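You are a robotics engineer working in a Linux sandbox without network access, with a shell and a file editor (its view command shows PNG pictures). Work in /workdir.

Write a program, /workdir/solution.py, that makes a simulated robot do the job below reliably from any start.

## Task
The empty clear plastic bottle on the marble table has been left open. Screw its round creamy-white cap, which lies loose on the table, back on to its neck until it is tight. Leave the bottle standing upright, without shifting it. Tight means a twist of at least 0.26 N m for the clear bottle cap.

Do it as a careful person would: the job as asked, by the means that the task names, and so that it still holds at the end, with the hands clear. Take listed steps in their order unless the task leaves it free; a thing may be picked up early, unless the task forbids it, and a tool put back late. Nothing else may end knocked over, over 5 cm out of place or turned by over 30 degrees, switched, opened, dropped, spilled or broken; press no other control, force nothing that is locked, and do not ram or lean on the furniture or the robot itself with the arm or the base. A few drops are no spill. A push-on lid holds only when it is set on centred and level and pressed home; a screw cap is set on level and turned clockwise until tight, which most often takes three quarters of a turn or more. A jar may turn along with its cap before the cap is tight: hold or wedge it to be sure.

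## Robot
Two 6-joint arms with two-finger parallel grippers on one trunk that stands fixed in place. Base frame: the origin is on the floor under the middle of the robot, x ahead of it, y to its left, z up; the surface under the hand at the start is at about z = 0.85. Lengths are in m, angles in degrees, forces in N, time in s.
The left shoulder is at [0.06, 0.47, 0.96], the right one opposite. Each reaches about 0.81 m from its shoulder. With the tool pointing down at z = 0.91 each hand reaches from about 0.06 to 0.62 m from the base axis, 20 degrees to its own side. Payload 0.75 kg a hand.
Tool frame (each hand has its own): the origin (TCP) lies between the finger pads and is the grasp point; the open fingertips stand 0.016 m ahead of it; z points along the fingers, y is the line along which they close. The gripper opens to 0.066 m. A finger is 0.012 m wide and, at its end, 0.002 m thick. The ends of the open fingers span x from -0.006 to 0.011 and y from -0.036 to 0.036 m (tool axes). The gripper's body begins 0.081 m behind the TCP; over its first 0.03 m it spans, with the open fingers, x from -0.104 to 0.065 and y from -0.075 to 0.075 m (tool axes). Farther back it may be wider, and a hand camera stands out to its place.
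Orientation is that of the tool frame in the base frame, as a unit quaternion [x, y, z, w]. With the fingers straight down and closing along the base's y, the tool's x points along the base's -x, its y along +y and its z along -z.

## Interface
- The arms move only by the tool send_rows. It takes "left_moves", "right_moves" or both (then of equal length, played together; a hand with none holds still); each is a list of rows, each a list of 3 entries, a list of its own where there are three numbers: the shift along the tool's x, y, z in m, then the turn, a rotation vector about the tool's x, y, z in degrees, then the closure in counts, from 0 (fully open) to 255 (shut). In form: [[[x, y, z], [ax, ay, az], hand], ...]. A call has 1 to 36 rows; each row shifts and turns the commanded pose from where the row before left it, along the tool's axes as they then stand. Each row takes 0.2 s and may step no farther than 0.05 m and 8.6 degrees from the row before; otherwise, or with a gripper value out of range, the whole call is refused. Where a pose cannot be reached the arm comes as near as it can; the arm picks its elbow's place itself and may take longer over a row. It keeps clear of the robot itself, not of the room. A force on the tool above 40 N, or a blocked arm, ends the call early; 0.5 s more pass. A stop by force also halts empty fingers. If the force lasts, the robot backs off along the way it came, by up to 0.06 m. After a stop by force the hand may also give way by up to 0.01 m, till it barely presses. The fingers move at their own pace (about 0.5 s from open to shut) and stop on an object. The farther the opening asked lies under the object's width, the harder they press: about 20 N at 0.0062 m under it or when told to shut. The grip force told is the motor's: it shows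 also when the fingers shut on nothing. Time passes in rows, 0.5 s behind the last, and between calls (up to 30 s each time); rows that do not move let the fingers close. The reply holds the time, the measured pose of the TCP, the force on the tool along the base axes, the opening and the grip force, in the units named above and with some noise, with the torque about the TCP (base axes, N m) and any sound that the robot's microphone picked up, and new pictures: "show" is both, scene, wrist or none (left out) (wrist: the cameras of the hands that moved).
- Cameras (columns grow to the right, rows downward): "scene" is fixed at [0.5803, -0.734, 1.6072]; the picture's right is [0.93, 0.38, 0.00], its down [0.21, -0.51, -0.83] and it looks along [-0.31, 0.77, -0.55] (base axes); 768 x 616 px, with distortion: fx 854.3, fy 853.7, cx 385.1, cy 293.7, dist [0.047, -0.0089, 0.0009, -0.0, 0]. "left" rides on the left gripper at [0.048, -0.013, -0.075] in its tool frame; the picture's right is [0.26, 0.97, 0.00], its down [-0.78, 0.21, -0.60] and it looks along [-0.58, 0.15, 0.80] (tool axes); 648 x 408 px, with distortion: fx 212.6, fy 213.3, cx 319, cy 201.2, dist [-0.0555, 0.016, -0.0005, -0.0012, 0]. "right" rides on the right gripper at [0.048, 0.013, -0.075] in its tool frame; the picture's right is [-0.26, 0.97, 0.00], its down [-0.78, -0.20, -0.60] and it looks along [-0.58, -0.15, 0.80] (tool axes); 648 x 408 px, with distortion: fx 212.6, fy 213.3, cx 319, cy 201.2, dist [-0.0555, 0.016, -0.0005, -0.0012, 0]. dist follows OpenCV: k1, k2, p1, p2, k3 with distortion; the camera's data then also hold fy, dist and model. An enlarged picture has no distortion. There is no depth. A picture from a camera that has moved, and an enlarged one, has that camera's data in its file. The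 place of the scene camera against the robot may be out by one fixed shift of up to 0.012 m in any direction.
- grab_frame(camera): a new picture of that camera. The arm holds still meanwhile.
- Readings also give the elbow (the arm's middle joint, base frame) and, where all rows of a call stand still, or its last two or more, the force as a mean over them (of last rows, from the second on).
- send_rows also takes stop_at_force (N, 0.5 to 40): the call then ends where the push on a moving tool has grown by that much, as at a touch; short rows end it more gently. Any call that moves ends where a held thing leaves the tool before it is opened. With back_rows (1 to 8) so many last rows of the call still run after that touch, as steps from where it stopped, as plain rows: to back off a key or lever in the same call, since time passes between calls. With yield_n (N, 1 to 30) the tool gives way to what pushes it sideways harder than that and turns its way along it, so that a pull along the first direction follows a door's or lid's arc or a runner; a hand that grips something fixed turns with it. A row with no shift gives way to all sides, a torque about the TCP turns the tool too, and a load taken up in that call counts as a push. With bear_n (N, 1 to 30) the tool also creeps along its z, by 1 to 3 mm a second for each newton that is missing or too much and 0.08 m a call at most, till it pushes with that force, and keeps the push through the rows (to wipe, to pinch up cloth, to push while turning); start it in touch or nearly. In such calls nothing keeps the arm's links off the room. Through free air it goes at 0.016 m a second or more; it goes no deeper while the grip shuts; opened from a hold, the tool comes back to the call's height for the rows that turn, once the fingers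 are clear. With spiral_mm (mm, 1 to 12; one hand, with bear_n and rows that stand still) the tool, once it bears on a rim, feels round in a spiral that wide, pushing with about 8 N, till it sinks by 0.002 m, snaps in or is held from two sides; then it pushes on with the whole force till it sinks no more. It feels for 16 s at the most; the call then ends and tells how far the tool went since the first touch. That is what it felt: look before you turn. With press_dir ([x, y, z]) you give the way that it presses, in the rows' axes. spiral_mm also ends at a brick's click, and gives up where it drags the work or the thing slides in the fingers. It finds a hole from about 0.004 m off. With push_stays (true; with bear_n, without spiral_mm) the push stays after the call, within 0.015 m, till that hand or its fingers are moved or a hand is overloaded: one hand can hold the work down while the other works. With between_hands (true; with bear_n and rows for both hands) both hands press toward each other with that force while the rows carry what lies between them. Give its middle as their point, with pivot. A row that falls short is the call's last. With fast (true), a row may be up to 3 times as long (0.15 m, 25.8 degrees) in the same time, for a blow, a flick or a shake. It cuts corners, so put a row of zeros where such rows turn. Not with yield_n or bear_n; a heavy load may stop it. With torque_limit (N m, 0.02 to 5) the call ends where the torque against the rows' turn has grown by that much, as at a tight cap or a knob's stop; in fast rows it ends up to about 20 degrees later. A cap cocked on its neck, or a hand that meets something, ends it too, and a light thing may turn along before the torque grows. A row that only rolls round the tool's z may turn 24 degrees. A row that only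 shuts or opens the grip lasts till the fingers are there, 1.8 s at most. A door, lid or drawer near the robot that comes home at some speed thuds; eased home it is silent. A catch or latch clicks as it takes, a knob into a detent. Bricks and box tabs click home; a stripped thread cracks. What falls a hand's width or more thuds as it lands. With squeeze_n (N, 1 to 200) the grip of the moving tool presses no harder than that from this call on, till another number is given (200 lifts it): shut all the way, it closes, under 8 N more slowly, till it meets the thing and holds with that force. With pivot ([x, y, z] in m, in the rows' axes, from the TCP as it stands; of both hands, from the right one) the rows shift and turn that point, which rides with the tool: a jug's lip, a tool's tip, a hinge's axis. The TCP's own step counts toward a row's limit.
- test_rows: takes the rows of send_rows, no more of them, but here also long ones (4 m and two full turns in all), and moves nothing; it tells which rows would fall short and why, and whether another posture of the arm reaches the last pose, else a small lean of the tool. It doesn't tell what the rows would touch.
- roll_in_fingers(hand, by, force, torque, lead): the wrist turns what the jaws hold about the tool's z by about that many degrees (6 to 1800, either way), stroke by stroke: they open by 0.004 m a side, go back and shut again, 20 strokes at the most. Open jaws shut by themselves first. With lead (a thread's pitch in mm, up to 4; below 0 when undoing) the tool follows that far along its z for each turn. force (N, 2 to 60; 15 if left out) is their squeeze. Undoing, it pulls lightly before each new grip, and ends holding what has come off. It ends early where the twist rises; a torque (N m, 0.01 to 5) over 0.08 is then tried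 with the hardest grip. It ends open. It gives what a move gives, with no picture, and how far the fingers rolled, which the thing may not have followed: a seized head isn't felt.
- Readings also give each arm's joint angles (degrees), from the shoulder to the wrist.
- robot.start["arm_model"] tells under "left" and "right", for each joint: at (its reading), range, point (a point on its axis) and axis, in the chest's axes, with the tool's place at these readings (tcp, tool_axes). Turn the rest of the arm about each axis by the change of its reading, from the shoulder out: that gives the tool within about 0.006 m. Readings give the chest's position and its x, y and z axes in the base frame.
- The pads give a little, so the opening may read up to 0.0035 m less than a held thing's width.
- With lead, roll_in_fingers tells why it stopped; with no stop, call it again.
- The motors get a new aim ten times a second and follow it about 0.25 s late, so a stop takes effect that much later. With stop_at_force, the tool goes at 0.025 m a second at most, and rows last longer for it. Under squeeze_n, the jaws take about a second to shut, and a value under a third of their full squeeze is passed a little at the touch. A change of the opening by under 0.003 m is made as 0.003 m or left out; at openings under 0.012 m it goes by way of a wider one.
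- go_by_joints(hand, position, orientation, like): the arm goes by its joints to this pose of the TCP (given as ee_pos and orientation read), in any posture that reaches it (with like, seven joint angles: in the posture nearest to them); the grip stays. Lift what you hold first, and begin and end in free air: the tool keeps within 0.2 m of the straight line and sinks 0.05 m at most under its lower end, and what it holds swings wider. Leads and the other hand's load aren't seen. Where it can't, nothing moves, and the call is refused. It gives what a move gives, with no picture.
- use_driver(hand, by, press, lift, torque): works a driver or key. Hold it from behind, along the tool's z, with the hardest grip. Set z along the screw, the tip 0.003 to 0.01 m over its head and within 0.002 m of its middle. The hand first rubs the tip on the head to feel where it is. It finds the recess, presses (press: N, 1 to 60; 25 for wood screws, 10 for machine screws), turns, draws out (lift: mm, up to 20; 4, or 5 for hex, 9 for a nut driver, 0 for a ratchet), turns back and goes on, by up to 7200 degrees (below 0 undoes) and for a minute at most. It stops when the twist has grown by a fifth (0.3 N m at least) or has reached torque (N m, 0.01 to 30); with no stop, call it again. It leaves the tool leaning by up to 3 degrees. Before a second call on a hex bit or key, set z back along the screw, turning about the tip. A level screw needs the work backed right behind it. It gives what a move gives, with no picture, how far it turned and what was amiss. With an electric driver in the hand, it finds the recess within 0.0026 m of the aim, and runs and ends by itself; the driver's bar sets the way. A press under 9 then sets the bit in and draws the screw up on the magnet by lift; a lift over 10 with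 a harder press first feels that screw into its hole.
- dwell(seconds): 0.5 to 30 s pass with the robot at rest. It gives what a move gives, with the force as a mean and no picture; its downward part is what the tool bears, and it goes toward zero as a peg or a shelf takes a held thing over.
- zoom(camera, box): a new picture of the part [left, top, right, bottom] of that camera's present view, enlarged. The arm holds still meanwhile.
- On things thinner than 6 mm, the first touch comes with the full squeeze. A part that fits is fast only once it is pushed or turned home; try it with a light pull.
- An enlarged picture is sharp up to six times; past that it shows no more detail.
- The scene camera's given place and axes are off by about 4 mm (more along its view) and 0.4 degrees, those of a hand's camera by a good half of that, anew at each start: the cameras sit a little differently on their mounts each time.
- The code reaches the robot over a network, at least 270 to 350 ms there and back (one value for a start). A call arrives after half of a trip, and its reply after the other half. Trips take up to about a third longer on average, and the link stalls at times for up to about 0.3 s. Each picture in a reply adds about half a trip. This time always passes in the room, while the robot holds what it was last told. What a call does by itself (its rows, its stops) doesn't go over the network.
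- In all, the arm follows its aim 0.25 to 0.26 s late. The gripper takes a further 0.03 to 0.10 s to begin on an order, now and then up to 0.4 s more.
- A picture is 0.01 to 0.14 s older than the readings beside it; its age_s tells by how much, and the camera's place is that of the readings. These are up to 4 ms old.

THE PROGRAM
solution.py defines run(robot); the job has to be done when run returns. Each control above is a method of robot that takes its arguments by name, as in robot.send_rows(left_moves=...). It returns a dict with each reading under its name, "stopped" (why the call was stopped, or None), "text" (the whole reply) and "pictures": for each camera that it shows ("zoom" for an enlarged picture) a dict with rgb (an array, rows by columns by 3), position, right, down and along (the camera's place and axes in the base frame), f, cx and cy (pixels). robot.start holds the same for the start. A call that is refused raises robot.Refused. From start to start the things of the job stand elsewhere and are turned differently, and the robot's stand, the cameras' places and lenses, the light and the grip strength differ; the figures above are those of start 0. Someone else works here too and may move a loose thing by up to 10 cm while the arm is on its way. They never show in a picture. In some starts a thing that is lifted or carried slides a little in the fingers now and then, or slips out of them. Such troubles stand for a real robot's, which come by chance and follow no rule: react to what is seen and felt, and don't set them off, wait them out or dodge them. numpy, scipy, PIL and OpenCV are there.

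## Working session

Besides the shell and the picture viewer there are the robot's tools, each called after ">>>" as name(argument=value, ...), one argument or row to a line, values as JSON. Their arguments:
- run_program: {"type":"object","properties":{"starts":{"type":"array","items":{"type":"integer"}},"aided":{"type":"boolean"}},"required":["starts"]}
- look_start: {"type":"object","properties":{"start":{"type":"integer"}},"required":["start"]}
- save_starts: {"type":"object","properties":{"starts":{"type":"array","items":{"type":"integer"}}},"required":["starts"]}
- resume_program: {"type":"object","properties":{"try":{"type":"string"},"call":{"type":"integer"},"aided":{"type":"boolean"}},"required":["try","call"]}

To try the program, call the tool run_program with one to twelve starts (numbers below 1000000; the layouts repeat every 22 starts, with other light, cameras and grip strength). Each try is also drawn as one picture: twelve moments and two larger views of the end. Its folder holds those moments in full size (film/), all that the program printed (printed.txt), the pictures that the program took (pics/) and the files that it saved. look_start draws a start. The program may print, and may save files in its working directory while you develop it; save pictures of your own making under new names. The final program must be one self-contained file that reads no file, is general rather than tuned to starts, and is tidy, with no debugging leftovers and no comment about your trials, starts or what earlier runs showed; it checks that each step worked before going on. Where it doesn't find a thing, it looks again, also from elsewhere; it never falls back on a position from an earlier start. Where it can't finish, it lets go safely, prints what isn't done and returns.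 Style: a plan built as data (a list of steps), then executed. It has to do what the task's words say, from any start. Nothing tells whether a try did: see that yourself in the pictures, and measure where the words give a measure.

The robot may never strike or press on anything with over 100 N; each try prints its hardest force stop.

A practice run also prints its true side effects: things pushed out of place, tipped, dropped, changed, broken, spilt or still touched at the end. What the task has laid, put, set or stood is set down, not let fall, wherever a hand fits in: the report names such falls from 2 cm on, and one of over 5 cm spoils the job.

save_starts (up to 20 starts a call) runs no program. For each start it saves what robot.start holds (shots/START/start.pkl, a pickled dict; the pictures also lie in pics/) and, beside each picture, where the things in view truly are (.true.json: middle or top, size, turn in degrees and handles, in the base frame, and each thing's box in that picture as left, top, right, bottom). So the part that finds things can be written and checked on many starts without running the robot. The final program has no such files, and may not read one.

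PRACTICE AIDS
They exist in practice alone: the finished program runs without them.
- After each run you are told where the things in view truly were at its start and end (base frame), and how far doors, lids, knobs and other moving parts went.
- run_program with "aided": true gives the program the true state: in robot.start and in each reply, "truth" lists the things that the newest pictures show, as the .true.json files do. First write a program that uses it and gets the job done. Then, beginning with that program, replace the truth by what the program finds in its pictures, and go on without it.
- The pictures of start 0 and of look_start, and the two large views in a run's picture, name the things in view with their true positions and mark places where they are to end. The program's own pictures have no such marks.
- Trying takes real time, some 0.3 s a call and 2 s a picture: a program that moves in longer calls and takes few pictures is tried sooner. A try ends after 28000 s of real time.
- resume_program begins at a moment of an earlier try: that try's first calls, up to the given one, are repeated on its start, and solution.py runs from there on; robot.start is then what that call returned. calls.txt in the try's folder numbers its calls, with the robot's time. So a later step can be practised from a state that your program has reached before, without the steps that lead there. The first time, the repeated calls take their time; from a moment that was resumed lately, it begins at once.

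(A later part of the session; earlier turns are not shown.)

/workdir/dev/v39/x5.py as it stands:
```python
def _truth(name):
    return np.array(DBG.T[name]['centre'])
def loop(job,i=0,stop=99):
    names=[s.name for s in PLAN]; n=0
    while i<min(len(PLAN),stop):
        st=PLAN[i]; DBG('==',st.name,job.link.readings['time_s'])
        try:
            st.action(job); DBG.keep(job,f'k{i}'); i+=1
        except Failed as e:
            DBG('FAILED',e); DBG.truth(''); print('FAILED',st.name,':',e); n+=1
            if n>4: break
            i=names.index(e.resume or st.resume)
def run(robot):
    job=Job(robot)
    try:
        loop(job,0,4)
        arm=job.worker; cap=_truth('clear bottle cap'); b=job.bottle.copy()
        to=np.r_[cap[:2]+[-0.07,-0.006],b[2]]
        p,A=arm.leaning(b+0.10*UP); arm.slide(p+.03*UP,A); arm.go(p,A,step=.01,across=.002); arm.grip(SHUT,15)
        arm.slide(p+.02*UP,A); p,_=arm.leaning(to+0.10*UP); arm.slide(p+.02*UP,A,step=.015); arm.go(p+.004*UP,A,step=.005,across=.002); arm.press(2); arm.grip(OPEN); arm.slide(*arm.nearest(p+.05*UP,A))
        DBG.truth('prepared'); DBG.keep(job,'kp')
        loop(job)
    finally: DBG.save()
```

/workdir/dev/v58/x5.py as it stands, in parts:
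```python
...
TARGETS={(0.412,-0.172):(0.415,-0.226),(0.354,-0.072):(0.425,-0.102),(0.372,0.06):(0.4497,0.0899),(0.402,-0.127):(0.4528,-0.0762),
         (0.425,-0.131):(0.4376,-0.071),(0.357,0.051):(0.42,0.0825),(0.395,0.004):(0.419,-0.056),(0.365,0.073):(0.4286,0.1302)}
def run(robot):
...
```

```bash
cd /workdir; cat src/p1.py src/p2.py
```

```text
"""Screw the loose cap on to the clear bottle.

One hand holds the bottle by its shoulder; the other fetches the cap, sets it on the neck and
turns it tight.  Both things are found by fitting their edges in the pictures.  The bottle, seen
from above, also shows how each hand truly stands, which the motors' readings do not.
Lengths are in m and angles in degrees, unless a name or a comment says otherwise.
"""
from collections import Counter
from contextlib import suppress
from dataclasses import dataclass, replace
from functools import cached_property
from itertools import product
from typing import Callable

import cv2
import numpy as np
from scipy.spatial import cKDTree
from scipy.spatial.transform import Rotation

UP, FLAT = np.array([0.0, 0.0, 1.0]), np.array([1.0, 1.0, 0.0])
TABLE = 0.85

# Heights over the bottle's foot, and the cap's size.
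HOLD_HEIGHT, CAP_SEAT, MOUTH = 0.085, 0.103, 0.112
CAP_HEIGHT, CAP_WIDTH = 0.016, 0.0425
CAP_MIDDLE = CAP_HEIGHT / 2

# Openings of the fingers.
OPEN, AJAR, SHUT = 0.066, 0.057, 0.0


class Failed(Exception):
    """A step did not work out. `resume` names the step to go on from, if not the usual one."""

    def __init__(self, reason, resume=None):
        super().__init__(reason)
        self.resume = resume


# ---------------------------------------------------------------- geometry

def unit(v):
    return v / np.linalg.norm(v, axis=-1, keepdims=True)


def length(v):
    return float(np.linalg.norm(v))


def turn(vector):
    """Rotation matrix of a rotation vector."""
    return Rotation.from_rotvec(vector, degrees=True).as_matrix()


def turn_vector(matrix):
    return Rotation.from_matrix(matrix).as_rotvec(degrees=True)


def upright(axis):
    """The smallest rotation that makes an axis vertical."""
    return Rotation.align_vectors([UP], [axis])[0].as_matrix()


def tilt_of(axis):
    return float(np.degrees(np.arccos(np.clip(axis[2], -1, 1))))


def bearing(v):
    return float(np.degrees(np.arctan2(v[1], v[0])))


def direction(heading):
    return turn(heading * UP)[:, 0]


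def wrap(angle):
    return (angle + 180) % 360 - 180


def hand_axes(heading, lean=0.0, roll=0.0):
    """Fingers down, then tipped forward along the heading by lean, then rolled clockwise."""
    return turn(heading * UP) @ turn([0, 180 - lean, 0]) @ turn(roll * UP)


def box_points(low, high):
    """Points that fill a box given in mm."""
    sides = [np.linspace(a, b, int(np.ceil((b - a) / 14)) + 1) for a, b in zip(low, high)]
    return np.stack(np.meshgrid(*sides), -1).reshape(-1, 3) / 1000


def gap(tree, points):
    """The least distance from some points to those of a k-d tree, up to 0.1 m."""
    return min(float(tree.query(points, distance_upper_bound=0.1)[0].min()), 0.1)


# ---------------------------------------------------------------- shapes
# A shape is a table of edge points: position, tangent, and a sign that tells which side of the
# edge is the brighter one (0: either).  A round thing's own x axis points at the camera.

def ring(height, radius, count, first=0, last=360, sign=0):
    """Edge points on a level circle, given in mm."""
    angle = np.radians(first + (np.arange(count) + 0.5) / count * (last - first))
    c, s, one = np.cos(angle), np.sin(angle), np.ones(count)
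    return np.c_[radius * c / 1000, radius * s / 1000, height * one / 1000, -s, c, 0 * one, sign * one]


def outline(corners, eye, count, sign=0, cut=None):
    """Edge points on the outline of a convex body, without the edges between `cut` corners."""
    rays = corners - eye
    along = unit(rays.mean(0))
    across = unit(np.cross(along, np.eye(3)[np.argmin(np.abs(along))]))
    flat = np.c_[rays @ across, rays @ np.cross(along, across)] / (rays @ along)[:, None]
    a = cv2.convexHull((flat * 1000).astype(np.float32), returnPoints=False)[:, 0]
    b = np.roll(a, -1)
    if cut is not None:
        keep = ~(cut[a] & cut[b])
        a, b = a[keep], b[keep]
    arc = np.r_[0, np.cumsum(np.linalg.norm(flat[b] - flat[a], axis=1))]
    at = (np.arange(count) + 0.5) / count * arc[-1]
    k = np.searchsorted(arc, at) - 1
    step = corners[b[k]] - corners[a[k]]
    share = (at - arc[k]) / (arc[k + 1] - arc[k])
    return np.c_[corners[a[k]] + step * share[:, None], unit(step), np.full(count, sign)]


BOTTLE_PROFILE = [(0, 33), (1.5, 36.3), (5, 37), (58, 37), (62.5, 36), (66, 34), (89, 19)]
BOTTLE_BODY = np.vstack([ring(h, r, 120)[:, :3] for h, r in BOTTLE_PROFILE])
CAP_BODY = np.vstack([ring(h, r, 120)[:, :3] for h, r in [(0, 21.8), (1, 21.5), (15, 21.4), (16, 20.4)]])
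BOTTLE_SKIN = np.vstack([ring(h, np.interp(h, [60, 88], [37, 22]), 24)[:, :3] for h in range(0, 113, 8)])
PALM = np.vstack([box_points(*box) for box in [
    ((-22, -75, -104), (22, 75, -78)),    # rail
    ((-32, -33, -230), (32, 33, -78)),    # motor and wrist
    ((32, -22, -95), (66, 22, -70)),      # camera
    ((-108, -24, -135), (-32, 24, -81)),  # mount on the other side
]])


def finger_points(opening, side, depths):
    """Points on a finger's cross-sections so many mm behind its tip, in the tool frame."""
    return np.array([[x, side * (opening * 500 + 0.1 * taper + thick), 16 - depth]
                     for depth, taper in zip(depths, np.minimum(depths, 55))
                     for x in (-1 - 0.27 * taper, 4, 9 + 0.22 * taper) for thick in (0, 1.3 + 0.36 * taper)]) / 1000


def hand_body(opening):
    return np.vstack([PALM] + [finger_points(opening, side, range(0, 95, 9)) for side in (1, -1)])


OPEN_HAND, SHUT_HAND = hand_body(OPEN), hand_body(SHUT)


def bottle_edges(eye):
    """Outline, collar, the ring in the base, and the far rim of the mouth."""
    return np.vstack([outline(BOTTLE_BODY, eye, 64), ring(91, 21, 28, -85, 85), ring(95.7, 21, 36),
                      ring(96, 18.5, 20, -80, 80), ring(3, 24.25, 40), ring(112.3, 18.55, 14, 105, 255)])


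def bottle_outline_shows(picture, fit):
    """Whether the bottle's body is there as well: its rings alone also fit the cap."""
    frame = facing(fit.foot, fit.axis, picture.eye)
    edges = outline(BOTTLE_BODY, frame @ (picture.eye - fit.foot), 64)
    return picture.support(edges, fit.foot[None], frame, 0.5)[0] > 0.2


def neck_edges(eye):
    """What a cap over the mouth leaves in view of the bottle: above all, the near side of its collar."""
    return np.vstack([outline(BOTTLE_BODY, eye, 40), ring(91, 21, 36, -90, 90), ring(95.5, 21, 20, -80, 80),
                      ring(96, 18.5, 24, -80, 80), ring(3, 24.25, 32)])


def cap_edges(eye):
    """The bright top or the bright rim round the hollow and, as far as the side shows, its ribs and far end."""
    above = eye[2] - CAP_MIDDLE
    if above > 0:
        parts, far_end = [ring(15.6, 21.2, 48, sign=1)], (0, 21.8)
    else:
        parts, far_end = [ring(0, 21.6, 20, sign=-0.4), ring(0, 20.1, 28, sign=0.4)], (15, 21.4)
    count = int(16 * min(1.0, 2 * (eye[0] - 0.022) / max(abs(above), 1e-3)))
    if count > 4:
        ribs = ring(7, 21.8, count, -50, 50)
        ribs[:, 3:6] = UP
        parts += [ribs, ring(*far_end, count, -65, 65)]
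    return np.vstack(parts)


def cap_shading_fits(picture, fit):
    """Whether the end that the camera faces is dark within its rim just when it should be the hollow one."""
    hollow = (picture.eye - fit.at(CAP_MIDDLE)) @ fit.axis < 0
    rim, within = (picture.brightness(fit.points(ring(0 if hollow else 16, r, 40)[:, :3])) for r in (20.8, 17.5))
    return (rim - within > 0.2) == hollow


def near_cap_edges(eye):
    """Outline and the edges of the end that shows, for close views in which the hand shades the cap."""
    parts = [outline(CAP_BODY, eye, 96)]
    if eye[2] < CAP_MIDDLE:
        parts += [ring(0, 21.6, 24, -60, 60, sign=-0.6), ring(0, 20.2, 64, sign=0.6)]
    elif eye[0] > 0.03:
        parts.append(ring(15.5, 21.0, 24, -60, 60))
    return np.vstack(parts)


def finger_edges(eye, opening):
    """Outline of the two dark wedges that are a hand's fingertips, in the tool frame."""
    fingers = [finger_points(opening, side, (0, 35)) for side in (1, -1)]
    return np.vstack([outline(corners, eye, 60, sign=0.4, cut=corners[:, 2] < 0) for corners in fingers])


@dataclass(frozen=True)
class Thing:
    name: str
    edges: Callable
    key: float           # height of its clearest edges
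    middle: float        # height of its middle
    size: float          # radius of a ball that holds it
    sure: float          # edge score from which a fit counts
    lies: tuple = (UP,)  # the ways its axis may point when it rests on the table
    plausible: Callable = lambda picture, fit: True


BOTTLE = Thing('bottle', bottle_edges, key=0.09, middle=0.058, size=0.055, sure=0.36, plausible=bottle_outline_shows)
NEAR_BOTTLE = replace(BOTTLE, sure=0.22)
NECK = Thing('bottle', neck_edges, key=0.09, middle=0.07, size=0.045, sure=0.13)
CAP = Thing('cap', cap_edges, key=CAP_HEIGHT, middle=CAP_MIDDLE, size=0.026, sure=0.56,
            lies=(UP, -UP), plausible=cap_shading_fits)
NEAR_CAP = Thing('cap', near_cap_edges, key=CAP_HEIGHT, middle=CAP_MIDDLE, size=0.026, sure=0.38)


# ---------------------------------------------------------------- fitting shapes to pictures

TILE = 0.09  # over so wide a patch a shape looks much the same


class Picture:
    """A picture with its camera, and the directions of its edges."""

    def __init__(self, data, eye, axes, contrast=0.001):
        self.data, self.eye, self.axes, self.contrast = data, eye, axes, contrast
        self.grey = np.log(data['rgb'].astype(np.float32).mean(2) + 25)
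        self.fields, self.mask = {}, np.ones_like(self.grey)

    def pixel(self, points):
        d = self.data
        p = ((np.asarray(points) - self.eye) @ self.axes.T).astype(np.float32)
        depth = np.maximum(p[..., 2], 1e-3)
        a, b = p[..., 0] / depth, p[..., 1] / depth
        if 'dist' in d:
            k1, k2, p1, p2, _ = (float(k) for k in d['dist'])
            r = np.minimum(a * a + b * b, 4)
            k = 1 + r * (k1 + k2 * r)
            a, b = a * k + 2 * p1 * a * b + p2 * (r + 2 * a * a), b * k + p1 * (r + 2 * b * b) + 2 * p2 * a * b
        return np.stack([a * d['f'] + d['cx'], b * d.get('fy', d['f']) + d['cy']], -1).astype(np.float32)

    def shows(self, points):
        pixels = self.pixel(points)
        return ((pixels > 0) & (pixels < self.grey.shape[::-1])).all(-1)

    def brightness(self, points):
        return float(np.median(cv2.remap(self.grey, self.pixel(points)[None], None, cv2.INTER_LINEAR)))

    def scale(self, point):
        """Pixels per metre at a point."""
        return self.data['f'] / max((point - self.eye) @ self.axes[2], 0.02)

    def hide(self, points):
        """Leave out the edges of a convex thing that stands in the way."""
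        hull = cv2.convexHull(self.pixel(points)).round().astype(np.int32)
        cv2.fillConvexPoly(self.mask, hull, 0)
        cv2.polylines(self.mask, [hull], True, 0, 9)

    def field(self, spread):
        """Edge directions without and with their sign; a faint edge counts nearly like a strong one."""
        spread = round(spread * 2) / 2
        if not self.fields:
            smooth = cv2.GaussianBlur(self.grey, (0, 0), 1.0)
            gx, gy = cv2.Sobel(smooth, cv2.CV_32F, 1, 0), cv2.Sobel(smooth, cv2.CV_32F, 0, 1)
            size = np.hypot(gx, gy) + 1e-9
            weight = self.mask / (size + 2 * np.median(size) + self.contrast)
            layers = [(gx * gx - gy * gy) / size, 2 * gx * gy / size, gx, gy]
            self.fields[0] = (np.dstack(layers) * weight[..., None]).astype(np.float32)
        if spread not in self.fields:
            self.fields[spread] = cv2.GaussianBlur(self.fields[0], (0, 0), spread)
        return self.fields[spread]

    def support(self, edges, origins, frames, spread):
        """For each of some like poses of a shape: how well the picture's edges follow it, up to 1."""
        pixels = self.pixel(origins[:, None] + edges[:, :3] @ frames)
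        seen = cv2.remap(self.field(spread), pixels, None, cv2.INTER_LINEAR)
        mid = len(origins) // 2
        ahead = (edges[:, :3] + 3e-4 * edges[:, 3:6]) @ (frames if frames.ndim == 2 else frames[mid])
        tx, ty = unit(self.pixel(origins[mid] + ahead) - pixels[mid] + 1e-6).T
        sign, either = edges[:, 6], 1 - np.abs(edges[:, 6])
        wanted = np.c_[either * (ty * ty - tx * tx), either * -2 * tx * ty, sign * ty, -sign * tx]
        return seen.reshape(len(origins), -1) @ wanted.ravel().astype(np.float32) / len(edges)


@dataclass
class Fit:
    foot: np.ndarray
    axis: np.ndarray = None
    score: float = 0.0

    def at(self, height):
        return self.foot + height * self.axis

    def points(self, body):
        return self.foot + body @ upright(self.axis)

    def upended(self):
        return self.axis[2] < 0

    def settled(self):
        """This pose of the cap with its axis set straight up or down."""
        axis = -UP if self.upended() else UP
        return Fit(self.at(CAP_MIDDLE) - CAP_MIDDLE * axis, axis)

    def ground(self):
        """The point under the cap's middle, level with its lowest one."""
        return self.at(CAP_MIDDLE) - (CAP_MIDDLE * abs(self.axis[2]) + CAP_WIDTH / 2 * length(self.axis[:2])) * UP


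def resting(place, axis):
    """The pose of a thing that rests on a place; only the cap's axis may point elsewhere than up."""
    return Fit(place - Fit(np.zeros(3), axis).ground(), axis)


def best_first(fits):
    return sorted(fits, key=lambda fit: -fit.score)


def facing(foot, axis, eye):
    """Axes, as rows, of a round thing whose x points at the camera."""
    x = eye - foot
    x = unit(x - (x * axis).sum(-1, keepdims=True) * axis)
    return np.stack([x, np.cross(axis, x), np.broadcast_to(axis, x.shape)], -2)


def climb(score, start, spread, seed=0, count=240, rounds=9):
    """Maximise a score by the cross-entropy method."""
    random = np.random.default_rng(seed)
    mean, root = np.array(start, float), np.diag(spread)
    for _ in range(rounds):
        tries = mean + random.standard_normal((count, len(mean))) @ root.T
        tries[count // 2] = mean
        best = tries[np.argsort(-score(tries))[:count // 8]]
        mean = best.mean(0)
        root = np.linalg.cholesky(0.7 * np.cov(best.T) + 0.3 * root @ root.T + 1e-16 * np.eye(len(mean)))
    return mean, float(score(mean[None])[0])


def refine(picture, thing, fit, doubt, blur, seed=0):
    """Improve a pose. `doubt` is how far it may be off across the view, along it, and in tilt."""
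    frame = facing(fit.foot, fit.axis, picture.eye)
    edges = thing.edges(frame @ (picture.eye - fit.foot))
    centre = fit.at(thing.key)
    ray = unit(centre - picture.eye)
    shifts = np.array([frame[1], np.cross(ray, frame[1]), ray])

    def pose(x):
        axis = unit(fit.axis + x[..., 3:] @ frame[:2])
        return centre + x[..., :3] @ shifts - thing.key * axis, axis

    def score(x):
        feet, axes = pose(x)
        return picture.support(edges, feet, facing(feet, axes, picture.eye), blur)

    across, along, tilt = doubt
    best, value = climb(score, np.zeros(5), [across, across, along, np.radians(tilt), np.radians(tilt)], seed)
    return Fit(*pose(best), value)


def fit_near(picture, thing, guess, doubt, tries=4):
    """The best pose near a guess, coarse to fine."""
    blur = max(1.0, 0.0007 * picture.scale(guess.foot))
    fine = (0.0007, min(doubt[1], 0.002), min(doubt[2], 1.0))
    coarse = [refine(picture, thing, guess, doubt, blur, seed) for seed in range(tries)]
    return best_first(refine(picture, thing, fit, fine, 0.5) for fit in coarse)[0]


def matches(picture, thing, pose):
    """The three poses that look most like the thing, among those shifted from a pose across its axis."""
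    cells = np.arange(-TILE / 2, TILE / 2, 0.003)
    feet = pose.points(np.stack(np.meshgrid(cells, cells, [0]), -1).reshape(-1, 3))
    if picture.shows(feet[::29]).any():
        frame = facing(pose.foot, pose.axis, picture.eye)
        edges = thing.edges(frame @ (picture.eye - pose.foot))
        values = picture.support(edges, feet, frame, 0.0015 * picture.scale(pose.foot))
        for _ in range(3):
            best = np.argmax(values)
            yield Fit(feet[best], pose.axis, values[best])
            values[np.linalg.norm(feet - feet[best], axis=1) < 0.015] = -1


def likely_poses(picture, thing, centre, reach, most):
    """The poses on the table round a centre that look most like the thing: so many for each way that it may lie."""
    count = int(np.ceil(reach / TILE - 0.5))
    places = [centre + [TILE * i, TILE * j, 0] for i, j in product(range(-count, count + 1), repeat=2)]
    return [fit for axis in thing.lies
            for fit in best_first(f for place in places for f in matches(picture, thing, resting(place, axis)))[:most]]


def fit_fingers(pictures, position, axes, opening, doubt):
    """The pose of a hand whose fingertips the pictures show, and how well each picture bears it out."""
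    shapes = [finger_edges(axes.T @ (picture.eye - position), opening) for picture in pictures]

    def supports(x, blur):
        frames = np.swapaxes(turn(x[:, 3:]) @ axes, 1, 2)
        return np.array([p.support(s, position + x[:, :3], frames, blur) for p, s in zip(pictures, shapes)])

    def scorer(blur):
        return lambda x: supports(x, blur).mean(0) - 2e-4 * (x[:, 3:] ** 2).sum(1)

    fits = []
    for seed in range(8):
        x, _ = climb(scorer(10), np.zeros(6), [doubt] * 3 + [1] * 3, seed, count=500)
        x, _ = climb(scorer(3), x, [0.001] * 3 + [1.5] * 3, seed)
        fits.append(climb(scorer(1), x, [0.0004] * 3 + [0.7] * 3, seed))
    x, _ = max(fits, key=lambda fit: fit[1])
    return position + x[:3], turn(x[3:]) @ axes, supports(x[None], 1)[:, 0]


class TableMap:
    """The parts of the table that have been seen bare: it is white, and the things on it are darker or coloured."""

    def __init__(self):
        xs, ys = np.arange(0.1, 0.8, 0.01), np.arange(-0.6, 0.6, 0.01)
        self.cells = np.stack(np.meshgrid(xs, ys, [TABLE]), -1).reshape(-1, 3)
        self.bare = np.zeros(len(self.cells), bool)

    def add(self, picture):
        rays = self.cells - picture.eye
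        seen = picture.shows(self.cells) & (np.hypot(*rays[:, :2].T) < -1.4 * rays[:, 2])
        if seen.any():
            columns, rows = picture.pixel(self.cells[seen]).astype(int).T
            white = cv2.medianBlur(np.ascontiguousarray(picture.data['rgb'].min(2)), 5)[rows, columns]
            self.bare[seen] |= white > 0.6 * np.percentile(white, 90)

    def clutter(self, cap):
        """A k-d tree of the (x, y) that may be taken up by something other than the cap."""
        others = np.linalg.norm(self.cells - cap.ground(), axis=1) > 0.045
        return cKDTree(self.cells[~self.bare & others, :2])
```

```bash
cd /workdir; dev/mk x1; cat dev/sm.py | head -50
```

```text
1663 solution.py
import sys,glob,re,pickle,numpy as np
for d in sorted(glob.glob(f'/workdir/runs/{sys.argv[1]}*'),key=lambda d:int(d.split('start')[1])):
    try: T=open(d+'/log.txt').read().split('\n')
    except Exception: continue
    def tr(l):
        m=re.search(r'tle\[(.*?)\] y(\S+) t(\d+) cap\[(.*?)\] y(\S+) t(\d+)',l)
        return (np.array(eval(m[1])),float(m[2]),int(m[3]),np.array(eval(m[4])),float(m[5]),int(m[6])) if m else None
    o=[d.split('/')[-1]]; b0=None; y0=None; tw=[]
    for l in T:
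        t=tr(l); w=l.split()
        if ' fingers ' in l: o.append('F'+w[2])
        if 'T before grip' in l and t and b0 is None: b0=t[0]
        if 'light grip' in l: o.append(f'w{float(w[4])*1000:.0f}')
        if ' grasp ' in l: o.append('g'+','.join(re.findall(r'-?\d+',l.split('grasp')[1].replace('. ',' ').replace('.]',']'))[:1]+re.findall(r'(\d+)\. ?\]',l)))
        if 'T set down' in l: o.append('SETDOWN')
        if ' travel ' in l and w[3]!='0': o.append('^'+w[3])
        if 'T miss' in l and t: m=np.array(l.split('miss [')[1].split(']')[0].split(),float); o.append(f'({np.hypot(*m[:2]):.1f},{m[2]:.0f})'); piv=l.split('piv')[1].split()[0]
        if l.endswith('] down'): o.append('v')
        if l.endswith('] spiral'): o.append('@')
        if 'left the tool' in l: o.append('!!LEFT'+w[0])
        if 'T hover' in l and t: o.append('hov'+str(((t[3]-t[0]-[0,0,.068])*1000).round().astype(int).tolist()).replace(' ','')+f't{t[5]}')
        if 0 and 'T down' in l or 0 and 'T spiral' in l: o.append(f'{w[2][0]}{float(w[3])*1000:.0f}'+(f'/{(t[3][2]-t[0][2])*1000+48:.0f}t{t[5]}' if t else ''))
        if 'T released' in l and t: y0=t[4]-t[1]; o.append(f'rel t{t[5]} p{piv}')
        if ' stroke ' in l: o.append('lean'+w[2])
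        if 'T over' in l and t: o.append(f'ov{t[3][2]}')
        if 'T pressed' in l: o.append(f'P{float(w[3])*1000:.0f}')
        if 'T holder open' in l and t and b0 is not None: o.append(f'open sh{np.linalg.norm(t[0]-b0)*1000:.0f}')
        if 'T turned' in l: wl=w[10]
        if 'T turned' in l: tw.append((w[3],w[7]))
        if 'FAILED' in l: o.append('!!'+l.split('FAILED')[1][:45]+'|')
        if 'passed its limit' in l: o.append('!!FORCE'+w[0])
        if 'out of reach' in l: o.append('!!REACH'+w[0])
        if 'T worker up' in l and t and b0 is not None: o.append(f'sh{np.linalg.norm(t[0]-b0)*1000:.0f}')
        if 'T end' in l:
            o.append(f'{wl} turned {tw[-1][0] if tw else None} tw {[x[1] for x in tw[-3:]]}'.replace("'",''))
            if t and y0 is not None: o.append(f'true {(y0-t[4]+t[1])%360:.0f} z{t[3][2]} t{t[2]} sh{np.linalg.norm(t[0]-b0)*1000:.0f}')
    print(' '.join(o))
```

>>> run_program(
  starts=[122,127,128,130,121],
  aided=true,
)

```text
start 122: the program ran to its end; ended at 250 s after 176 calls; force stops 0; side effects: none; picture: runs/062_start122/film.png
truly, at the start (base frame, m): clear bottle middle [0.287, 0.007, 0.906], turned -57.0 degrees; clear bottle cap middle [0.47, 0.06, 0.858], turned -90.0 degrees; scale tare button middle [0.544, 0.115, 0.869], slid to -0.0 (shut 0.0, open 0.002); steel plate middle [0.583, -0.153, 0.864], turned -90.0 degrees; steel plate middle [0.583, -0.152, 0.86], turned -90.0 degrees; short stirring stick middle [0.55, -0.319, 0.896], turned -3.0 degrees; mint-stained paper cup middle [0.544, -0.316, 0.892], turned -90.0 degrees; clean paper cup middle [0.55, 0.35, 0.892], turned -80.0 degrees; scale middle [0.63, 0.17, 0.859], turned -90.0 degrees
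truly, at the end (base frame, m): clear bottle middle [0.293, 0.008, 0.906], turned -59.0 degrees; clear bottle cap middle [0.293, 0.008, 0.957], turned -16.0 degrees; mint-stained paper cup middle [0.544, -0.316, 0.892], turned -90.0 degrees; clean paper cup middle [0.55, 0.35, 0.892], turned -80.0 degrees; clean paper cup middle [0.54, 0.445, 0.892], turned -125.0 degrees; scale tare button middle [0.544, 0.115, 0.869], slid to -0.0 (shut 0.0, open 0.002); steel plate middle [0.583, -0.153, 0.864], turned -90.0 degrees; steel plate middle [0.583, -0.152, 0.86], turned -90.0 degrees
truly, parts that move: scale tare button slides from 0 (shut) to 2 (open) mm: -0 at the start, -0 to -0 on the way, -0 at the end
The cap is tight on the upright bottle.

start 127: the program ran to its end; ended at 278 s after 194 calls; force stops 0; side effects: none; picture: runs/062_start127/film.png
truly, at the start (base frame, m): clear bottle middle [0.338, -0.158, 0.906], turned 126.0 degrees; clear bottle cap middle [0.52, -0.04, 0.858], turned -90.0 degrees; short stirring stick middle [0.6, -0.419, 0.896], turned -3.0 degrees; mint-stained paper cup middle [0.594, -0.416, 0.892], turned -90.0 degrees; steel plate middle [0.633, -0.253, 0.864], turned -90.0 degrees; scale tare button middle [0.594, 0.015, 0.869], slid to -0.0 (shut 0.0, open 0.002); steel plate middle [0.633, -0.252, 0.86], turned -90.0 degrees; purple-stained paper cup middle [0.693, -0.383, 0.892], turned -90.0 degrees; clean paper cup middle [0.6, 0.25, 0.892], turned -80.0 degrees; orange-stained paper cup middle [0.687, -0.456, 0.892], turned -90.0 degrees; scale middle [0.68, 0.07, 0.859], turned -90.0 degrees
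truly, at the end (base frame, m): clear bottle middle [0.344, -0.158, 0.906], turned 127.0 degrees; clear bottle cap middle [0.344, -0.158, 0.957], turned 9.0 degrees; clean paper cup middle [0.59, 0.345, 0.892], turned -125.0 degrees; clean paper cup middle [0.6, 0.25, 0.892], turned -80.0 degrees; clean paper cup middle [0.6, 0.44, 0.892], turned -40.0 degrees
truly, parts that move: scale tare button slides from 0 (shut) to 2 (open) mm: -0 at the start, -0 to -0 on the way, -0 at the end
The cap is tight on the upright bottle.

start 128: the program ran to its end; ended at 315 s after 236 calls; force stops 0; side effects: none; picture: runs/062_start128/film.png
truly, at the start (base frame, m): clear bottle middle [0.402, -0.084, 0.906], turned 37.0 degrees; clear bottle cap middle [0.47, 0.06, 0.858], turned -90.0 degrees; scale tare button middle [0.544, 0.115, 0.869], slid to -0.0 (shut 0.0, open 0.002); short stirring stick middle [0.55, -0.319, 0.896], turned -3.0 degrees; mint-stained paper cup middle [0.545, -0.316, 0.892], turned -90.0 degrees; steel plate middle [0.583, -0.153, 0.864], turned -90.0 degrees; steel plate middle [0.583, -0.152, 0.86], turned -90.0 degrees; purple-stained paper cup middle [0.643, -0.283, 0.892], turned -90.0 degrees; clean paper cup middle [0.55, 0.35, 0.892], turned -80.0 degrees; scale middle [0.63, 0.17, 0.859], turned -90.0 degrees; orange-stained paper cup middle [0.637, -0.356, 0.892], turned -90.0 degrees; marbled stirring stick middle [0.691, -0.324, 0.906], turned 157.0 degrees
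truly, at the end (base frame, m): clear bottle middle [0.408, -0.089, 0.906], turned 39.0 degrees; clear bottle cap middle [0.408, -0.089, 0.957], turned 9.0 degrees; clean paper cup middle [0.55, 0.35, 0.892], turned -80.0 degrees; short stirring stick middle [0.55, -0.319, 0.896], turned -3.0 degrees; clean paper cup middle [0.54, 0.445, 0.892], turned -125.0 degrees; mint-stained paper cup middle [0.545, -0.316, 0.892], turned -90.0 degrees; scale tare button middle [0.544, 0.115, 0.869], slid to -0.0 (shut 0.0, open 0.002)
truly, parts that move: scale tare button slides from 0 (shut) to 2 (open) mm: -0 at the start, -0 to -0 on the way, -0 at the end
The cap is tight on the upright bottle.

start 130: the program ran to its end; ended at 320 s after 222 calls; force stops 0; side effects: none; picture: runs/062_start130/film.png
truly, at the start (base frame, m): clear bottle middle [0.395, 0.004, 0.906], turned 99.0 degrees; clear bottle cap middle [0.47, 0.11, 0.858], turned -90.0 degrees; scale tare button middle [0.544, 0.165, 0.869], slid to -0.0 (shut 0.0, open 0.002); clean paper cup middle [0.55, 0.4, 0.892], turned -80.0 degrees; scale middle [0.63, 0.22, 0.859], turned -90.0 degrees; clean paper cup middle [0.54, 0.495, 0.892], turned -125.0 degrees; steel plate middle [0.583, -0.103, 0.864], turned -90.0 degrees; steel plate middle [0.583, -0.102, 0.86], turned -90.0 degrees; short stirring stick middle [0.55, -0.269, 0.896], turned -3.0 degrees; mint-stained paper cup middle [0.544, -0.266, 0.892], turned -90.0 degrees; clean stirring stick middle [0.675, 0.42, 0.855], turned -88.0 degrees; clean stirring stick middle [0.693, 0.417, 0.855], turned -90.0 degrees
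truly, at the end (base frame, m): clear bottle middle [0.402, 0.003, 0.906], turned 100.0 degrees; clear bottle cap middle [0.402, 0.003, 0.957], turned -32.0 degrees; short stirring stick middle [0.55, -0.269, 0.896], turned -3.0 degrees; mint-stained paper cup middle [0.544, -0.266, 0.892], turned -90.0 degrees; clean paper cup middle [0.55, 0.4, 0.892], turned -80.0 degrees; scale tare button middle [0.544, 0.165, 0.869], slid to -0.0 (shut 0.0, open 0.002); clean paper cup middle [0.54, 0.495, 0.892], turned -125.0 degrees
truly, parts that move: scale tare button slides from 0 (shut) to 2 (open) mm: -0 at the start, -0 to -0 on the way, -0 at the end
The cap is tight on the upright bottle.

start 121: the program ran to its end; ended at 273 s after 186 calls; force stops 0; side effects: none; picture: runs/062_start121/film.png
truly, at the start (base frame, m): clear bottle middle [0.354, -0.112, 0.906], turned -106.0 degrees; clear bottle cap middle [0.47, -0.04, 0.858], turned -90.0 degrees; scale tare button middle [0.544, 0.015, 0.869], slid to -0.0 (shut 0.0, open 0.002); clean paper cup middle [0.55, 0.25, 0.892], turned -80.0 degrees; steel plate middle [0.583, -0.253, 0.864], turned -90.0 degrees; steel plate middle [0.583, -0.252, 0.86], turned -90.0 degrees; short stirring stick middle [0.55, -0.419, 0.896], turned -3.0 degrees; mint-stained paper cup middle [0.545, -0.416, 0.892], turned -90.0 degrees; scale middle [0.63, 0.07, 0.859], turned -90.0 degrees; clean paper cup middle [0.54, 0.345, 0.892], turned -125.0 degrees
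truly, at the end (base frame, m): clear bottle middle [0.355, -0.115, 0.906], turned -106.0 degrees; clear bottle cap middle [0.355, -0.115, 0.957], turned -7.0 degrees; clean paper cup middle [0.54, 0.345, 0.892], turned -125.0 degrees; clean paper cup middle [0.55, 0.25, 0.892], turned -80.0 degrees; short stirring stick middle [0.55, -0.419, 0.896], turned -3.0 degrees; mint-stained paper cup middle [0.545, -0.416, 0.892], turned -90.0 degrees; clean paper cup middle [0.55, 0.44, 0.892], turned -40.0 degrees; steel plate middle [0.583, -0.253, 0.864], turned -90.0 degrees; steel plate middle [0.583, -0.252, 0.86], turned -90.0 degrees
truly, parts that move: scale tare button slides from 0 (shut) to 2 (open) mm: -0 at the start, -0 to -0 on the way, -0 at the end
The cap is tight on the upright bottle.
```

```bash
cd /workdir; python dev/sm.py 062; for s in 122 127 128 130 121; do echo $s; grep -E ' (view|fingers|hands|move) ' runs/062_start$s/log.txt | grep -v 'fit ' ; done
```

```text
062_start121 F0.56 ^0.23 F0.76 g6,6 ^0.18 ov1.004 w53 P52 (0.7,4) v (0.5,-1) @ (0.6,-7) rel t0 p-8 lean0 sh3 open sh2 w0.0519 turned 284 tw [0.43, 0.43, 0.45] true 283 z0.957 t0 sh3
062_start122 F0.7 ^0.19 F0.64 g6,6 ^0.18 ov1.0 w51 P51 (1.3,5) (1.0,4) v (1.9,-5) (0.2,-8) rel t0 p-11 lean0 sh9 open sh7 w0.0499 turned 268 tw [0.43, 0.44, 0.46] true 266 z0.957 t0 sh6
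062_start127 F0.32 F0.55 ^0.19 F0.64 g15,15 ^0.18 ov0.999 w51 P51 (0.1,4) v (0.7,-6) (0.4,-9) rel t0 p-16 lean0 sh8 open sh7 w0.0504 turned 268 tw [0.47, 0.47, 0.55] true 268 z0.957 t0 sh6
062_start128 F0.64 F0.69 g31,30 ^0.18 ov0.998 w53 P52 (1.2,2) (1.2,5) (0.5,4) v (2.9,1) @ (0.6,-9) rel t1 p-30 lean0 open sh5 w54 P53 sh9 open sh8 w0.0524 turned 268 tw [0.41, 0.45, 0.44] true 269 z0.957 t0 sh8
062_start130 F0.71 F0.69 g15,15 ^0.18 ov0.989 w58 P58 (1.2,5) (1.1,5) v (1.2,-6) (0.6,-9) rel t0 p-12 lean18 sh8 open sh7 w0.0562 turned 298 tw [0.25, 0.42, 0.43] true 293 z0.957 t0 sh7
122
[0] == clear the view 0.0
[10] == choose the hands 4.4
[10] hands 7.5 left [0.4731 0.0561 0.85  ] [0. 0. 1.]
[26] view 1.34 [-0.0641 -0.016   0.2417]
[31] view 1.19 [-0.03   -0.0796  0.2492]
[36] fingers 0.7 [0.77 0.7 ] [ -5.2 -18.2   4.8] [8.1 3.6 3.7]
[38] view 1.45 [-0.0536  0.0014  0.2431]
[45] view 1.33 [-0.017  -0.0609  0.2481]
[50] fingers 0.64 [0.72 0.64] [ -5.3 -27.6   7.2] [ 0.6  0.4 -1. ]
[172] == withdraw the hands 237.4
127
[0] == clear the view 0.0
[23] == choose the hands 4.9
[23] hands 18.0 right [ 0.5289 -0.0417  0.85  ] [0. 0. 1.]
[39] view 1.28 [-0.0628  0.0223  0.2451]
[44] view 1.19 [ 0.0481 -0.0093  0.2451]
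[49] fingers 0.32 [0.74 0.32] [1.4 6.3 2.2] [-0.8  3.1 -3.8]
[49] view 1.19 [-0.0263  0.091   0.2451]
[55] fingers 0.55 [0.72 0.29 0.55] [2.  6.3 1.8] [-0.   1.5 -3.5]
[56] view 1.43 [-0.0579  0.0139  0.2451]
[63] view 1.24 [-0.0151  0.0684  0.2451]
[68] fingers 0.64 [0.64 0.66] [6.3 7.7 3.1] [-1.3  2.4  1.7]
[190] == withdraw the hands 267.5
128
[0] == clear the view 0.0
[34] == choose the hands 31.4
[34] hands 25.583706114001806 right [0.457  0.0605 0.85  ] [0. 0. 1.]
[50] view 1.49 [ 0.0047 -0.03    0.2445]
[55] view 1.49 [-0.0672  0.0034  0.2418]
[60] fingers 0.64 [0.66 0.64] [-1.5 -8.4 -0.2] [0.7 1.3 2.4]
[61] view 1.49 [-0.0336 -0.0384  0.2455]
[66] view 1.49 [-0.0452  0.0416  0.2455]
[71] fingers 0.69 [0.69 0.73] [ 0.2 -5.1 -1.2] [-0.2  1.8  0.4]
[232] == withdraw the hands 304.4
130
[0] == clear the view 0.0
[10] == choose the hands 4.5
[10] hands 46.5 left [0.4689 0.1187 0.85  ] [0. 0. 1.]
[26] view 1.49 [-0.0544 -0.0605  0.2508]
[31] view 1.49 [0.0125 0.0547 0.2383]
[36] fingers 0.71 [0.74 0.71] [-20.    4.3  -3.5] [ 8.8 -1.   2.6]
[39] view 1.49 [-0.0225 -0.0295  0.2503]
[44] view 1.49 [0.0217 0.0478 0.2411]
[49] fingers 0.69 [0.72 0.69] [-24.5  -1.2  -1.6] [-0.3 -1.4 -0.1]
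[218] == withdraw the hands 308.6
121
[0] == clear the view 0.0
[10] == choose the hands 4.8
[10] hands 3.0 right [ 0.4663 -0.0528  0.85  ] [0. 0. 1.]
[26] view 1.49 [-0.0488 -0.0085  0.2455]
[31] view 1.49 [-0.0521  0.0793  0.2455]
[36] fingers 0.56 [0.56 0.71] [ -9.  -15.7  -1.8] [ 2.2  1.4 -1.8]
[37] view 1.49 [-0.0311 -0.0372  0.2455]
[44] view 1.49 [-0.0279  0.0396  0.2455]
[49] fingers 0.76 [0.77 0.76] [ -8.4 -15.5  -2.2] [ 0.4 -0.3  1. ]
[182] == withdraw the hands 262.8
```

```bash
cd /workdir; sed -i 's/(0.365,0.073):(0.4286,0.1302)}/(0.365,0.073):(0.4286,0.1302),(0.354,-0.112):(0.424,-0.107)}/' src/x5.py; dev/mk x5
```

```text
1679 solution.py
```

>>> run_program(
  starts=[130,121,16,6],
  aided=true,
)

```text
start 130: the program ran to its end; ended at 506 s after 344 calls; force stops 0; side effects: none; picture: runs/063_start130/film.png
truly, at the start (base frame, m): clear bottle middle [0.395, 0.004, 0.906], turned 99.0 degrees; clear bottle cap middle [0.47, 0.11, 0.858], turned -90.0 degrees; scale tare button middle [0.544, 0.165, 0.869], slid to -0.0 (shut 0.0, open 0.002); clean paper cup middle [0.55, 0.4, 0.892], turned -80.0 degrees; scale middle [0.63, 0.22, 0.859], turned -90.0 degrees; clean paper cup middle [0.54, 0.495, 0.892], turned -125.0 degrees; steel plate middle [0.583, -0.103, 0.864], turned -90.0 degrees; steel plate middle [0.583, -0.102, 0.86], turned -90.0 degrees; short stirring stick middle [0.55, -0.269, 0.896], turned -3.0 degrees; mint-stained paper cup middle [0.544, -0.266, 0.892], turned -90.0 degrees; clean stirring stick middle [0.675, 0.42, 0.855], turned -88.0 degrees; clean stirring stick middle [0.693, 0.417, 0.855], turned -90.0 degrees
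truly, at the end (base frame, m): clear bottle middle [0.429, -0.055, 0.906], turned 96.0 degrees; clear bottle cap middle [0.429, -0.055, 0.957], turned -46.0 degrees; clean paper cup middle [0.55, 0.4, 0.892], turned -80.0 degrees; short stirring stick middle [0.55, -0.269, 0.896], turned -3.0 degrees; scale tare button middle [0.544, 0.165, 0.869], slid to -0.0 (shut 0.0, open 0.002); mint-stained paper cup middle [0.544, -0.266, 0.892], turned -90.0 degrees; clean paper cup middle [0.54, 0.495, 0.892], turned -125.0 degrees
truly, parts that move: scale tare button slides from 0 (shut) to 2 (open) mm: -0 at the start, -0 to -0 on the way, -0 at the end
The cap is tight on the upright bottle.

start 121: the program ran to its end; ended at 359 s after 242 calls; force stops 0; side effects: none; picture: runs/063_start121/film.png
truly, at the start (base frame, m): clear bottle middle [0.354, -0.112, 0.906], turned -106.0 degrees; clear bottle cap middle [0.47, -0.04, 0.858], turned -90.0 degrees; scale tare button middle [0.544, 0.015, 0.869], slid to -0.0 (shut 0.0, open 0.002); clean paper cup middle [0.55, 0.25, 0.892], turned -80.0 degrees; steel plate middle [0.583, -0.253, 0.864], turned -90.0 degrees; steel plate middle [0.583, -0.252, 0.86], turned -90.0 degrees; short stirring stick middle [0.55, -0.419, 0.896], turned -3.0 degrees; mint-stained paper cup middle [0.545, -0.416, 0.892], turned -90.0 degrees; scale middle [0.63, 0.07, 0.859], turned -90.0 degrees; clean paper cup middle [0.54, 0.345, 0.892], turned -125.0 degrees
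truly, at the end (base frame, m): clear bottle middle [0.43, -0.107, 0.906], turned -105.0 degrees; clear bottle cap middle [0.43, -0.107, 0.957], turned 13.0 degrees; clean paper cup middle [0.54, 0.345, 0.892], turned -125.0 degrees; clean paper cup middle [0.55, 0.25, 0.892], turned -80.0 degrees; short stirring stick middle [0.55, -0.419, 0.896], turned -3.0 degrees; mint-stained paper cup middle [0.545, -0.416, 0.892], turned -90.0 degrees; clean paper cup middle [0.55, 0.44, 0.892], turned -40.0 degrees; steel plate middle [0.583, -0.253, 0.864], turned -90.0 degrees; steel plate middle [0.583, -0.252, 0.86], turned -90.0 degrees
truly, parts that move: scale tare button slides from 0 (shut) to 2 (open) mm: -0 at the start, -0 to -0 on the way, -0 at the end
The cap is tight on the upright bottle.

start 16: the program ran to its end; ended at 473 s after 337 calls; force stops 0; side effects: none; picture: runs/063_start16/film.png
truly, at the start (base frame, m): clear bottle middle [0.402, -0.127, 0.906], turned 113.0 degrees; clear bottle cap middle [0.47, 0.01, 0.858], turned -90.0 degrees; short stirring stick middle [0.55, -0.369, 0.896], turned -3.0 degrees; mint-stained paper cup middle [0.545, -0.366, 0.892], turned -90.0 degrees; steel plate middle [0.583, -0.203, 0.864], turned -90.0 degrees; steel plate middle [0.583, -0.202, 0.86], turned -90.0 degrees; scale tare button middle [0.544, 0.065, 0.869], slid to -0.0 (shut 0.0, open 0.002); purple-stained paper cup middle [0.643, -0.333, 0.892], turned -90.0 degrees; orange-stained paper cup middle [0.637, -0.406, 0.892], turned -90.0 degrees; marbled stirring stick middle [0.691, -0.374, 0.906], turned 157.0 degrees; scale middle [0.63, 0.12, 0.859], turned -90.0 degrees; pink-smeared stirring stick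 middle [0.726, -0.3, 0.913], turned 161.0 degrees; cream-stained stirring stick middle [0.659, -0.465, 0.903], turned 179.0 degrees; pink-stained paper cup middle [0.703, -0.374, 0.892], turned -90.0 degrees; mint-stained stirring stick middle [0.745, -0.328, 0.91], turned -60.0 degrees; cream-stained paper cup middle [0.671, -0.469, 0.892], turned -90.0 degrees
truly, at the end (base frame, m): clear bottle middle [0.457, -0.077, 0.906], turned 111.0 degrees; clear bottle cap middle [0.457, -0.077, 0.957], turned -19.0 degrees; clean paper cup middle [0.55, 0.3, 0.892], turned -80.0 degrees; clean paper cup middle [0.54, 0.395, 0.892], turned -125.0 degrees; short stirring stick middle [0.55, -0.369, 0.896], turned -3.0 degrees; mint-stained paper cup middle [0.545, -0.366, 0.892], turned -90.0 degrees; clean paper cup middle [0.55, 0.49, 0.892], turned -40.0 degrees; scale tare button middle [0.544, 0.065, 0.869], slid to -0.0 (shut 0.0, open 0.002); steel plate middle [0.583, -0.203, 0.864], turned -90.0 degrees; steel plate middle [0.583, -0.202, 0.86], turned -90.0 degrees
truly, parts that move: scale tare button slides from 0 (shut) to 2 (open) mm: -0 at the start, -0 to -0 on the way, -0 at the end
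The cap is tight on the upright bottle.

start 6: the program ran to its end; ended at 497 s after 351 calls; force stops 0; side effects: clear bottle was pushed out of place; picture: runs/063_start6/film.png
truly, at the start (base frame, m): clear bottle middle [0.372, 0.06, 0.906], turned -43.0 degrees; clear bottle cap middle [0.52, 0.01, 0.858], turned -90.0 degrees; scale tare button middle [0.594, 0.065, 0.869], slid to -0.0 (shut 0.0, open 0.002); clean paper cup middle [0.6, 0.3, 0.892], turned -80.0 degrees; clean paper cup middle [0.59, 0.395, 0.892], turned -125.0 degrees; scale middle [0.68, 0.12, 0.859], turned -90.0 degrees; steel plate middle [0.633, -0.203, 0.864], turned -90.0 degrees; steel plate middle [0.633, -0.202, 0.86], turned -90.0 degrees
truly, at the end (base frame, m): clear bottle middle [0.501, 0.153, 0.906], turned -51.0 degrees; clear bottle cap middle [0.501, 0.153, 0.957], turned -5.0 degrees; mint-stained paper cup middle [0.594, -0.366, 0.892], turned -90.0 degrees; clean paper cup middle [0.6, 0.3, 0.892], turned -80.0 degrees; clean paper cup middle [0.59, 0.395, 0.892], turned -125.0 degrees
truly, parts that move: scale tare button slides from 0 (shut) to 2 (open) mm: -0 at the start, -0 to -0 on the way, -0 at the end
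The cap is tight on the upright bottle.
```

```bash
cd /workdir; python dev/sm.py 063; for s in 130 121 16 6; do echo $s; grep -E ' (fingers|hands|move|FAILED|prelude|T prepared) ' runs/063_start$s/log.txt | grep -v 'fit ' ; done; dev/mk x1
```

```text
063_start6 ^0.18 SETDOWN F0.69 F0.68 g12,12 ^0.18 ov1.001 w51 P50 (1.2,3) (1.2,5) (1.0,4) v (0.9,-4) (0.2,-8) rel t0 p-16 lean16 open sh2 w55 P53 sh4 open sh4 w0.0511 turned 329 tw [0.35, 0.28, 0.51] true 287 z0.957 t0 sh4
063_start16 ^0.18 SETDOWN F0.77 F0.74 g12,12 ^0.18 ov0.996 w50 P48 (0.7,5) v (1.0,-6) (0.5,-6) rel t0 p-14 lean10 sh4 open sh4 w0.0467 turned 272 tw [0.37, 0.41, 0.68] true 271 z0.957 t0 sh4
063_start121 F0.68 F0.51 g17,15 ^0.18 ov1.002 w53 P52 (1.1,5) v (0.6,-1) @ (0.4,-8) rel t1 p-18 lean0 sh6 open sh6 w0.051 turned 263 tw [0.36, 0.46, 0.49] true 263 z0.957 t0 sh6
063_start130 ^0.18 SETDOWN F0.55 F0.64 g12,12 ^0.18 ov1.018 w55 P55 (1.8,4) (0.4,2) v (0.7,-3) @ (0.7,-8) rel t5 p-16 lean12 sh8 open sh5 w0.0522 turned 286 tw [0.44, 0.40, 0.53] true 285 z0.957 t0 sh5
130
[17] prelude the bottle is not where it was
[57] T prepared tle[0.424, -0.056, 0.906] y95.0 t0 cap[0.47, 0.11, 0.858] y-90.0 t0
[68] == choose the hands 82.5
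[68] hands 97.0 left [0.4688 0.1186 0.85  ] [0. 0. 1.]
[68] move 46.36104130779337 carry left Grasp(cost=np.float64(1.0), heading=-40.68848073114667, lean=0, roll=0.0) Grasp(cost=np.float64(0.0), heading=-59.65852728847709, lean=0, roll=0.0) [0.3  0.06 0.85] [0. 0. 1.]
[104] hands 40.5 right [0.293  0.0466 0.8589] [0. 0. 1.]
[132] fingers 0.55 [0.68 0.55] [  0.5 -11.7   8.6] [ 0.6  1.2 -6.1]
[144] fingers 0.64 [0.64 0.65] [  1.7 -11.6   7.4] [-0.   0.1 -0.3]
[341] == withdraw the hands 494.7
121
[35] T prepared tle[0.424, -0.107, 0.906] y-107.0 t0 cap[0.47, -0.04, 0.858] y-90.0 t0
[46] == choose the hands 54.8
[46] hands inf None [ 0.4663 -0.0529  0.85  ] [0. 0. 1.]
[46] move 68.1639969927549 drag left Grasp(cost=35.0, heading=-52.179617787026615, lean=35, roll=0) None [0.4547 0.006  0.85  ] [0. 0. 1.]
[78] hands 28.344052782053307 right [0.4529 0.0023 0.85  ] [0. 0. 1.]
[105] fingers 0.68 [0.72 0.68] [ -7.9 -14.1  -1.5] [ 2.   0.8 -0.9]
[116] fingers 0.51 [0.75 0.51] [ -8.3 -14.3  -2.3] [0.3 1.  1.3]
[239] == withdraw the hands 348.4
16
[17] prelude the bottle is not where it was
[57] T prepared tle[0.453, -0.076, 0.906] y113.0 t0 cap[0.47, 0.01, 0.858] y-90.0 t0
[68] == choose the hands 78.9
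[68] hands inf None [0.4676 0.0103 0.85  ] [0. 0. 1.]
[68] move 81.58624156297252 carry left Grasp(cost=np.float64(31.47911872622234), heading=-58.446102509100335, lean=12, roll=0.0) Grasp(cost=np.float64(12.0), heading=-55.679313813854186, lean=12, roll=0.0) [0.34 0.06 0.85] [0. 0. 1.]
[115] hands 43.0 right [0.3437 0.0611 0.8522] [0. 0. 1.]
[142] fingers 0.77 [0.77 0.77] [ 1.3 -3.9 -1.2] [0.  3.1 4.7]
[155] fingers 0.74 [0.74 0.76] [ 3.6 -3.9 -2.9] [-0.2  0.1 -1. ]
[334] == withdraw the hands 462.5
6
[40] T prepared tle[0.449, 0.09, 0.906] y-38.0 t0 cap[0.52, 0.01, 0.858] y-90.0 t0
[53] == choose the hands 60.4
[53] hands inf None [0.5194 0.0058 0.85  ] [0. 0. 1.]
[53] move 94.13709220193414 carry right Grasp(cost=np.float64(40.293359840934905), heading=56.00881568256708, lean=24, roll=0.0) Grasp(cost=np.float64(24.0), heading=56.31580806026976, lean=24, roll=0.0) [ 0.36 -0.02  0.85] [0. 0. 1.]
[98] hands 46.0 left [ 0.3573 -0.0232  0.8506] [0. 0. 1.]
[124] fingers 0.69 [0.7  0.69] [0.8 4.2 4.1] [ 1.3  4.1 -3.6]
[136] fingers 0.68 [0.69 0.68] [2.3 2.  2.3] [-0.   0.7 -0.4]
[348] == withdraw the hands 485.8
1663 solution.py
```

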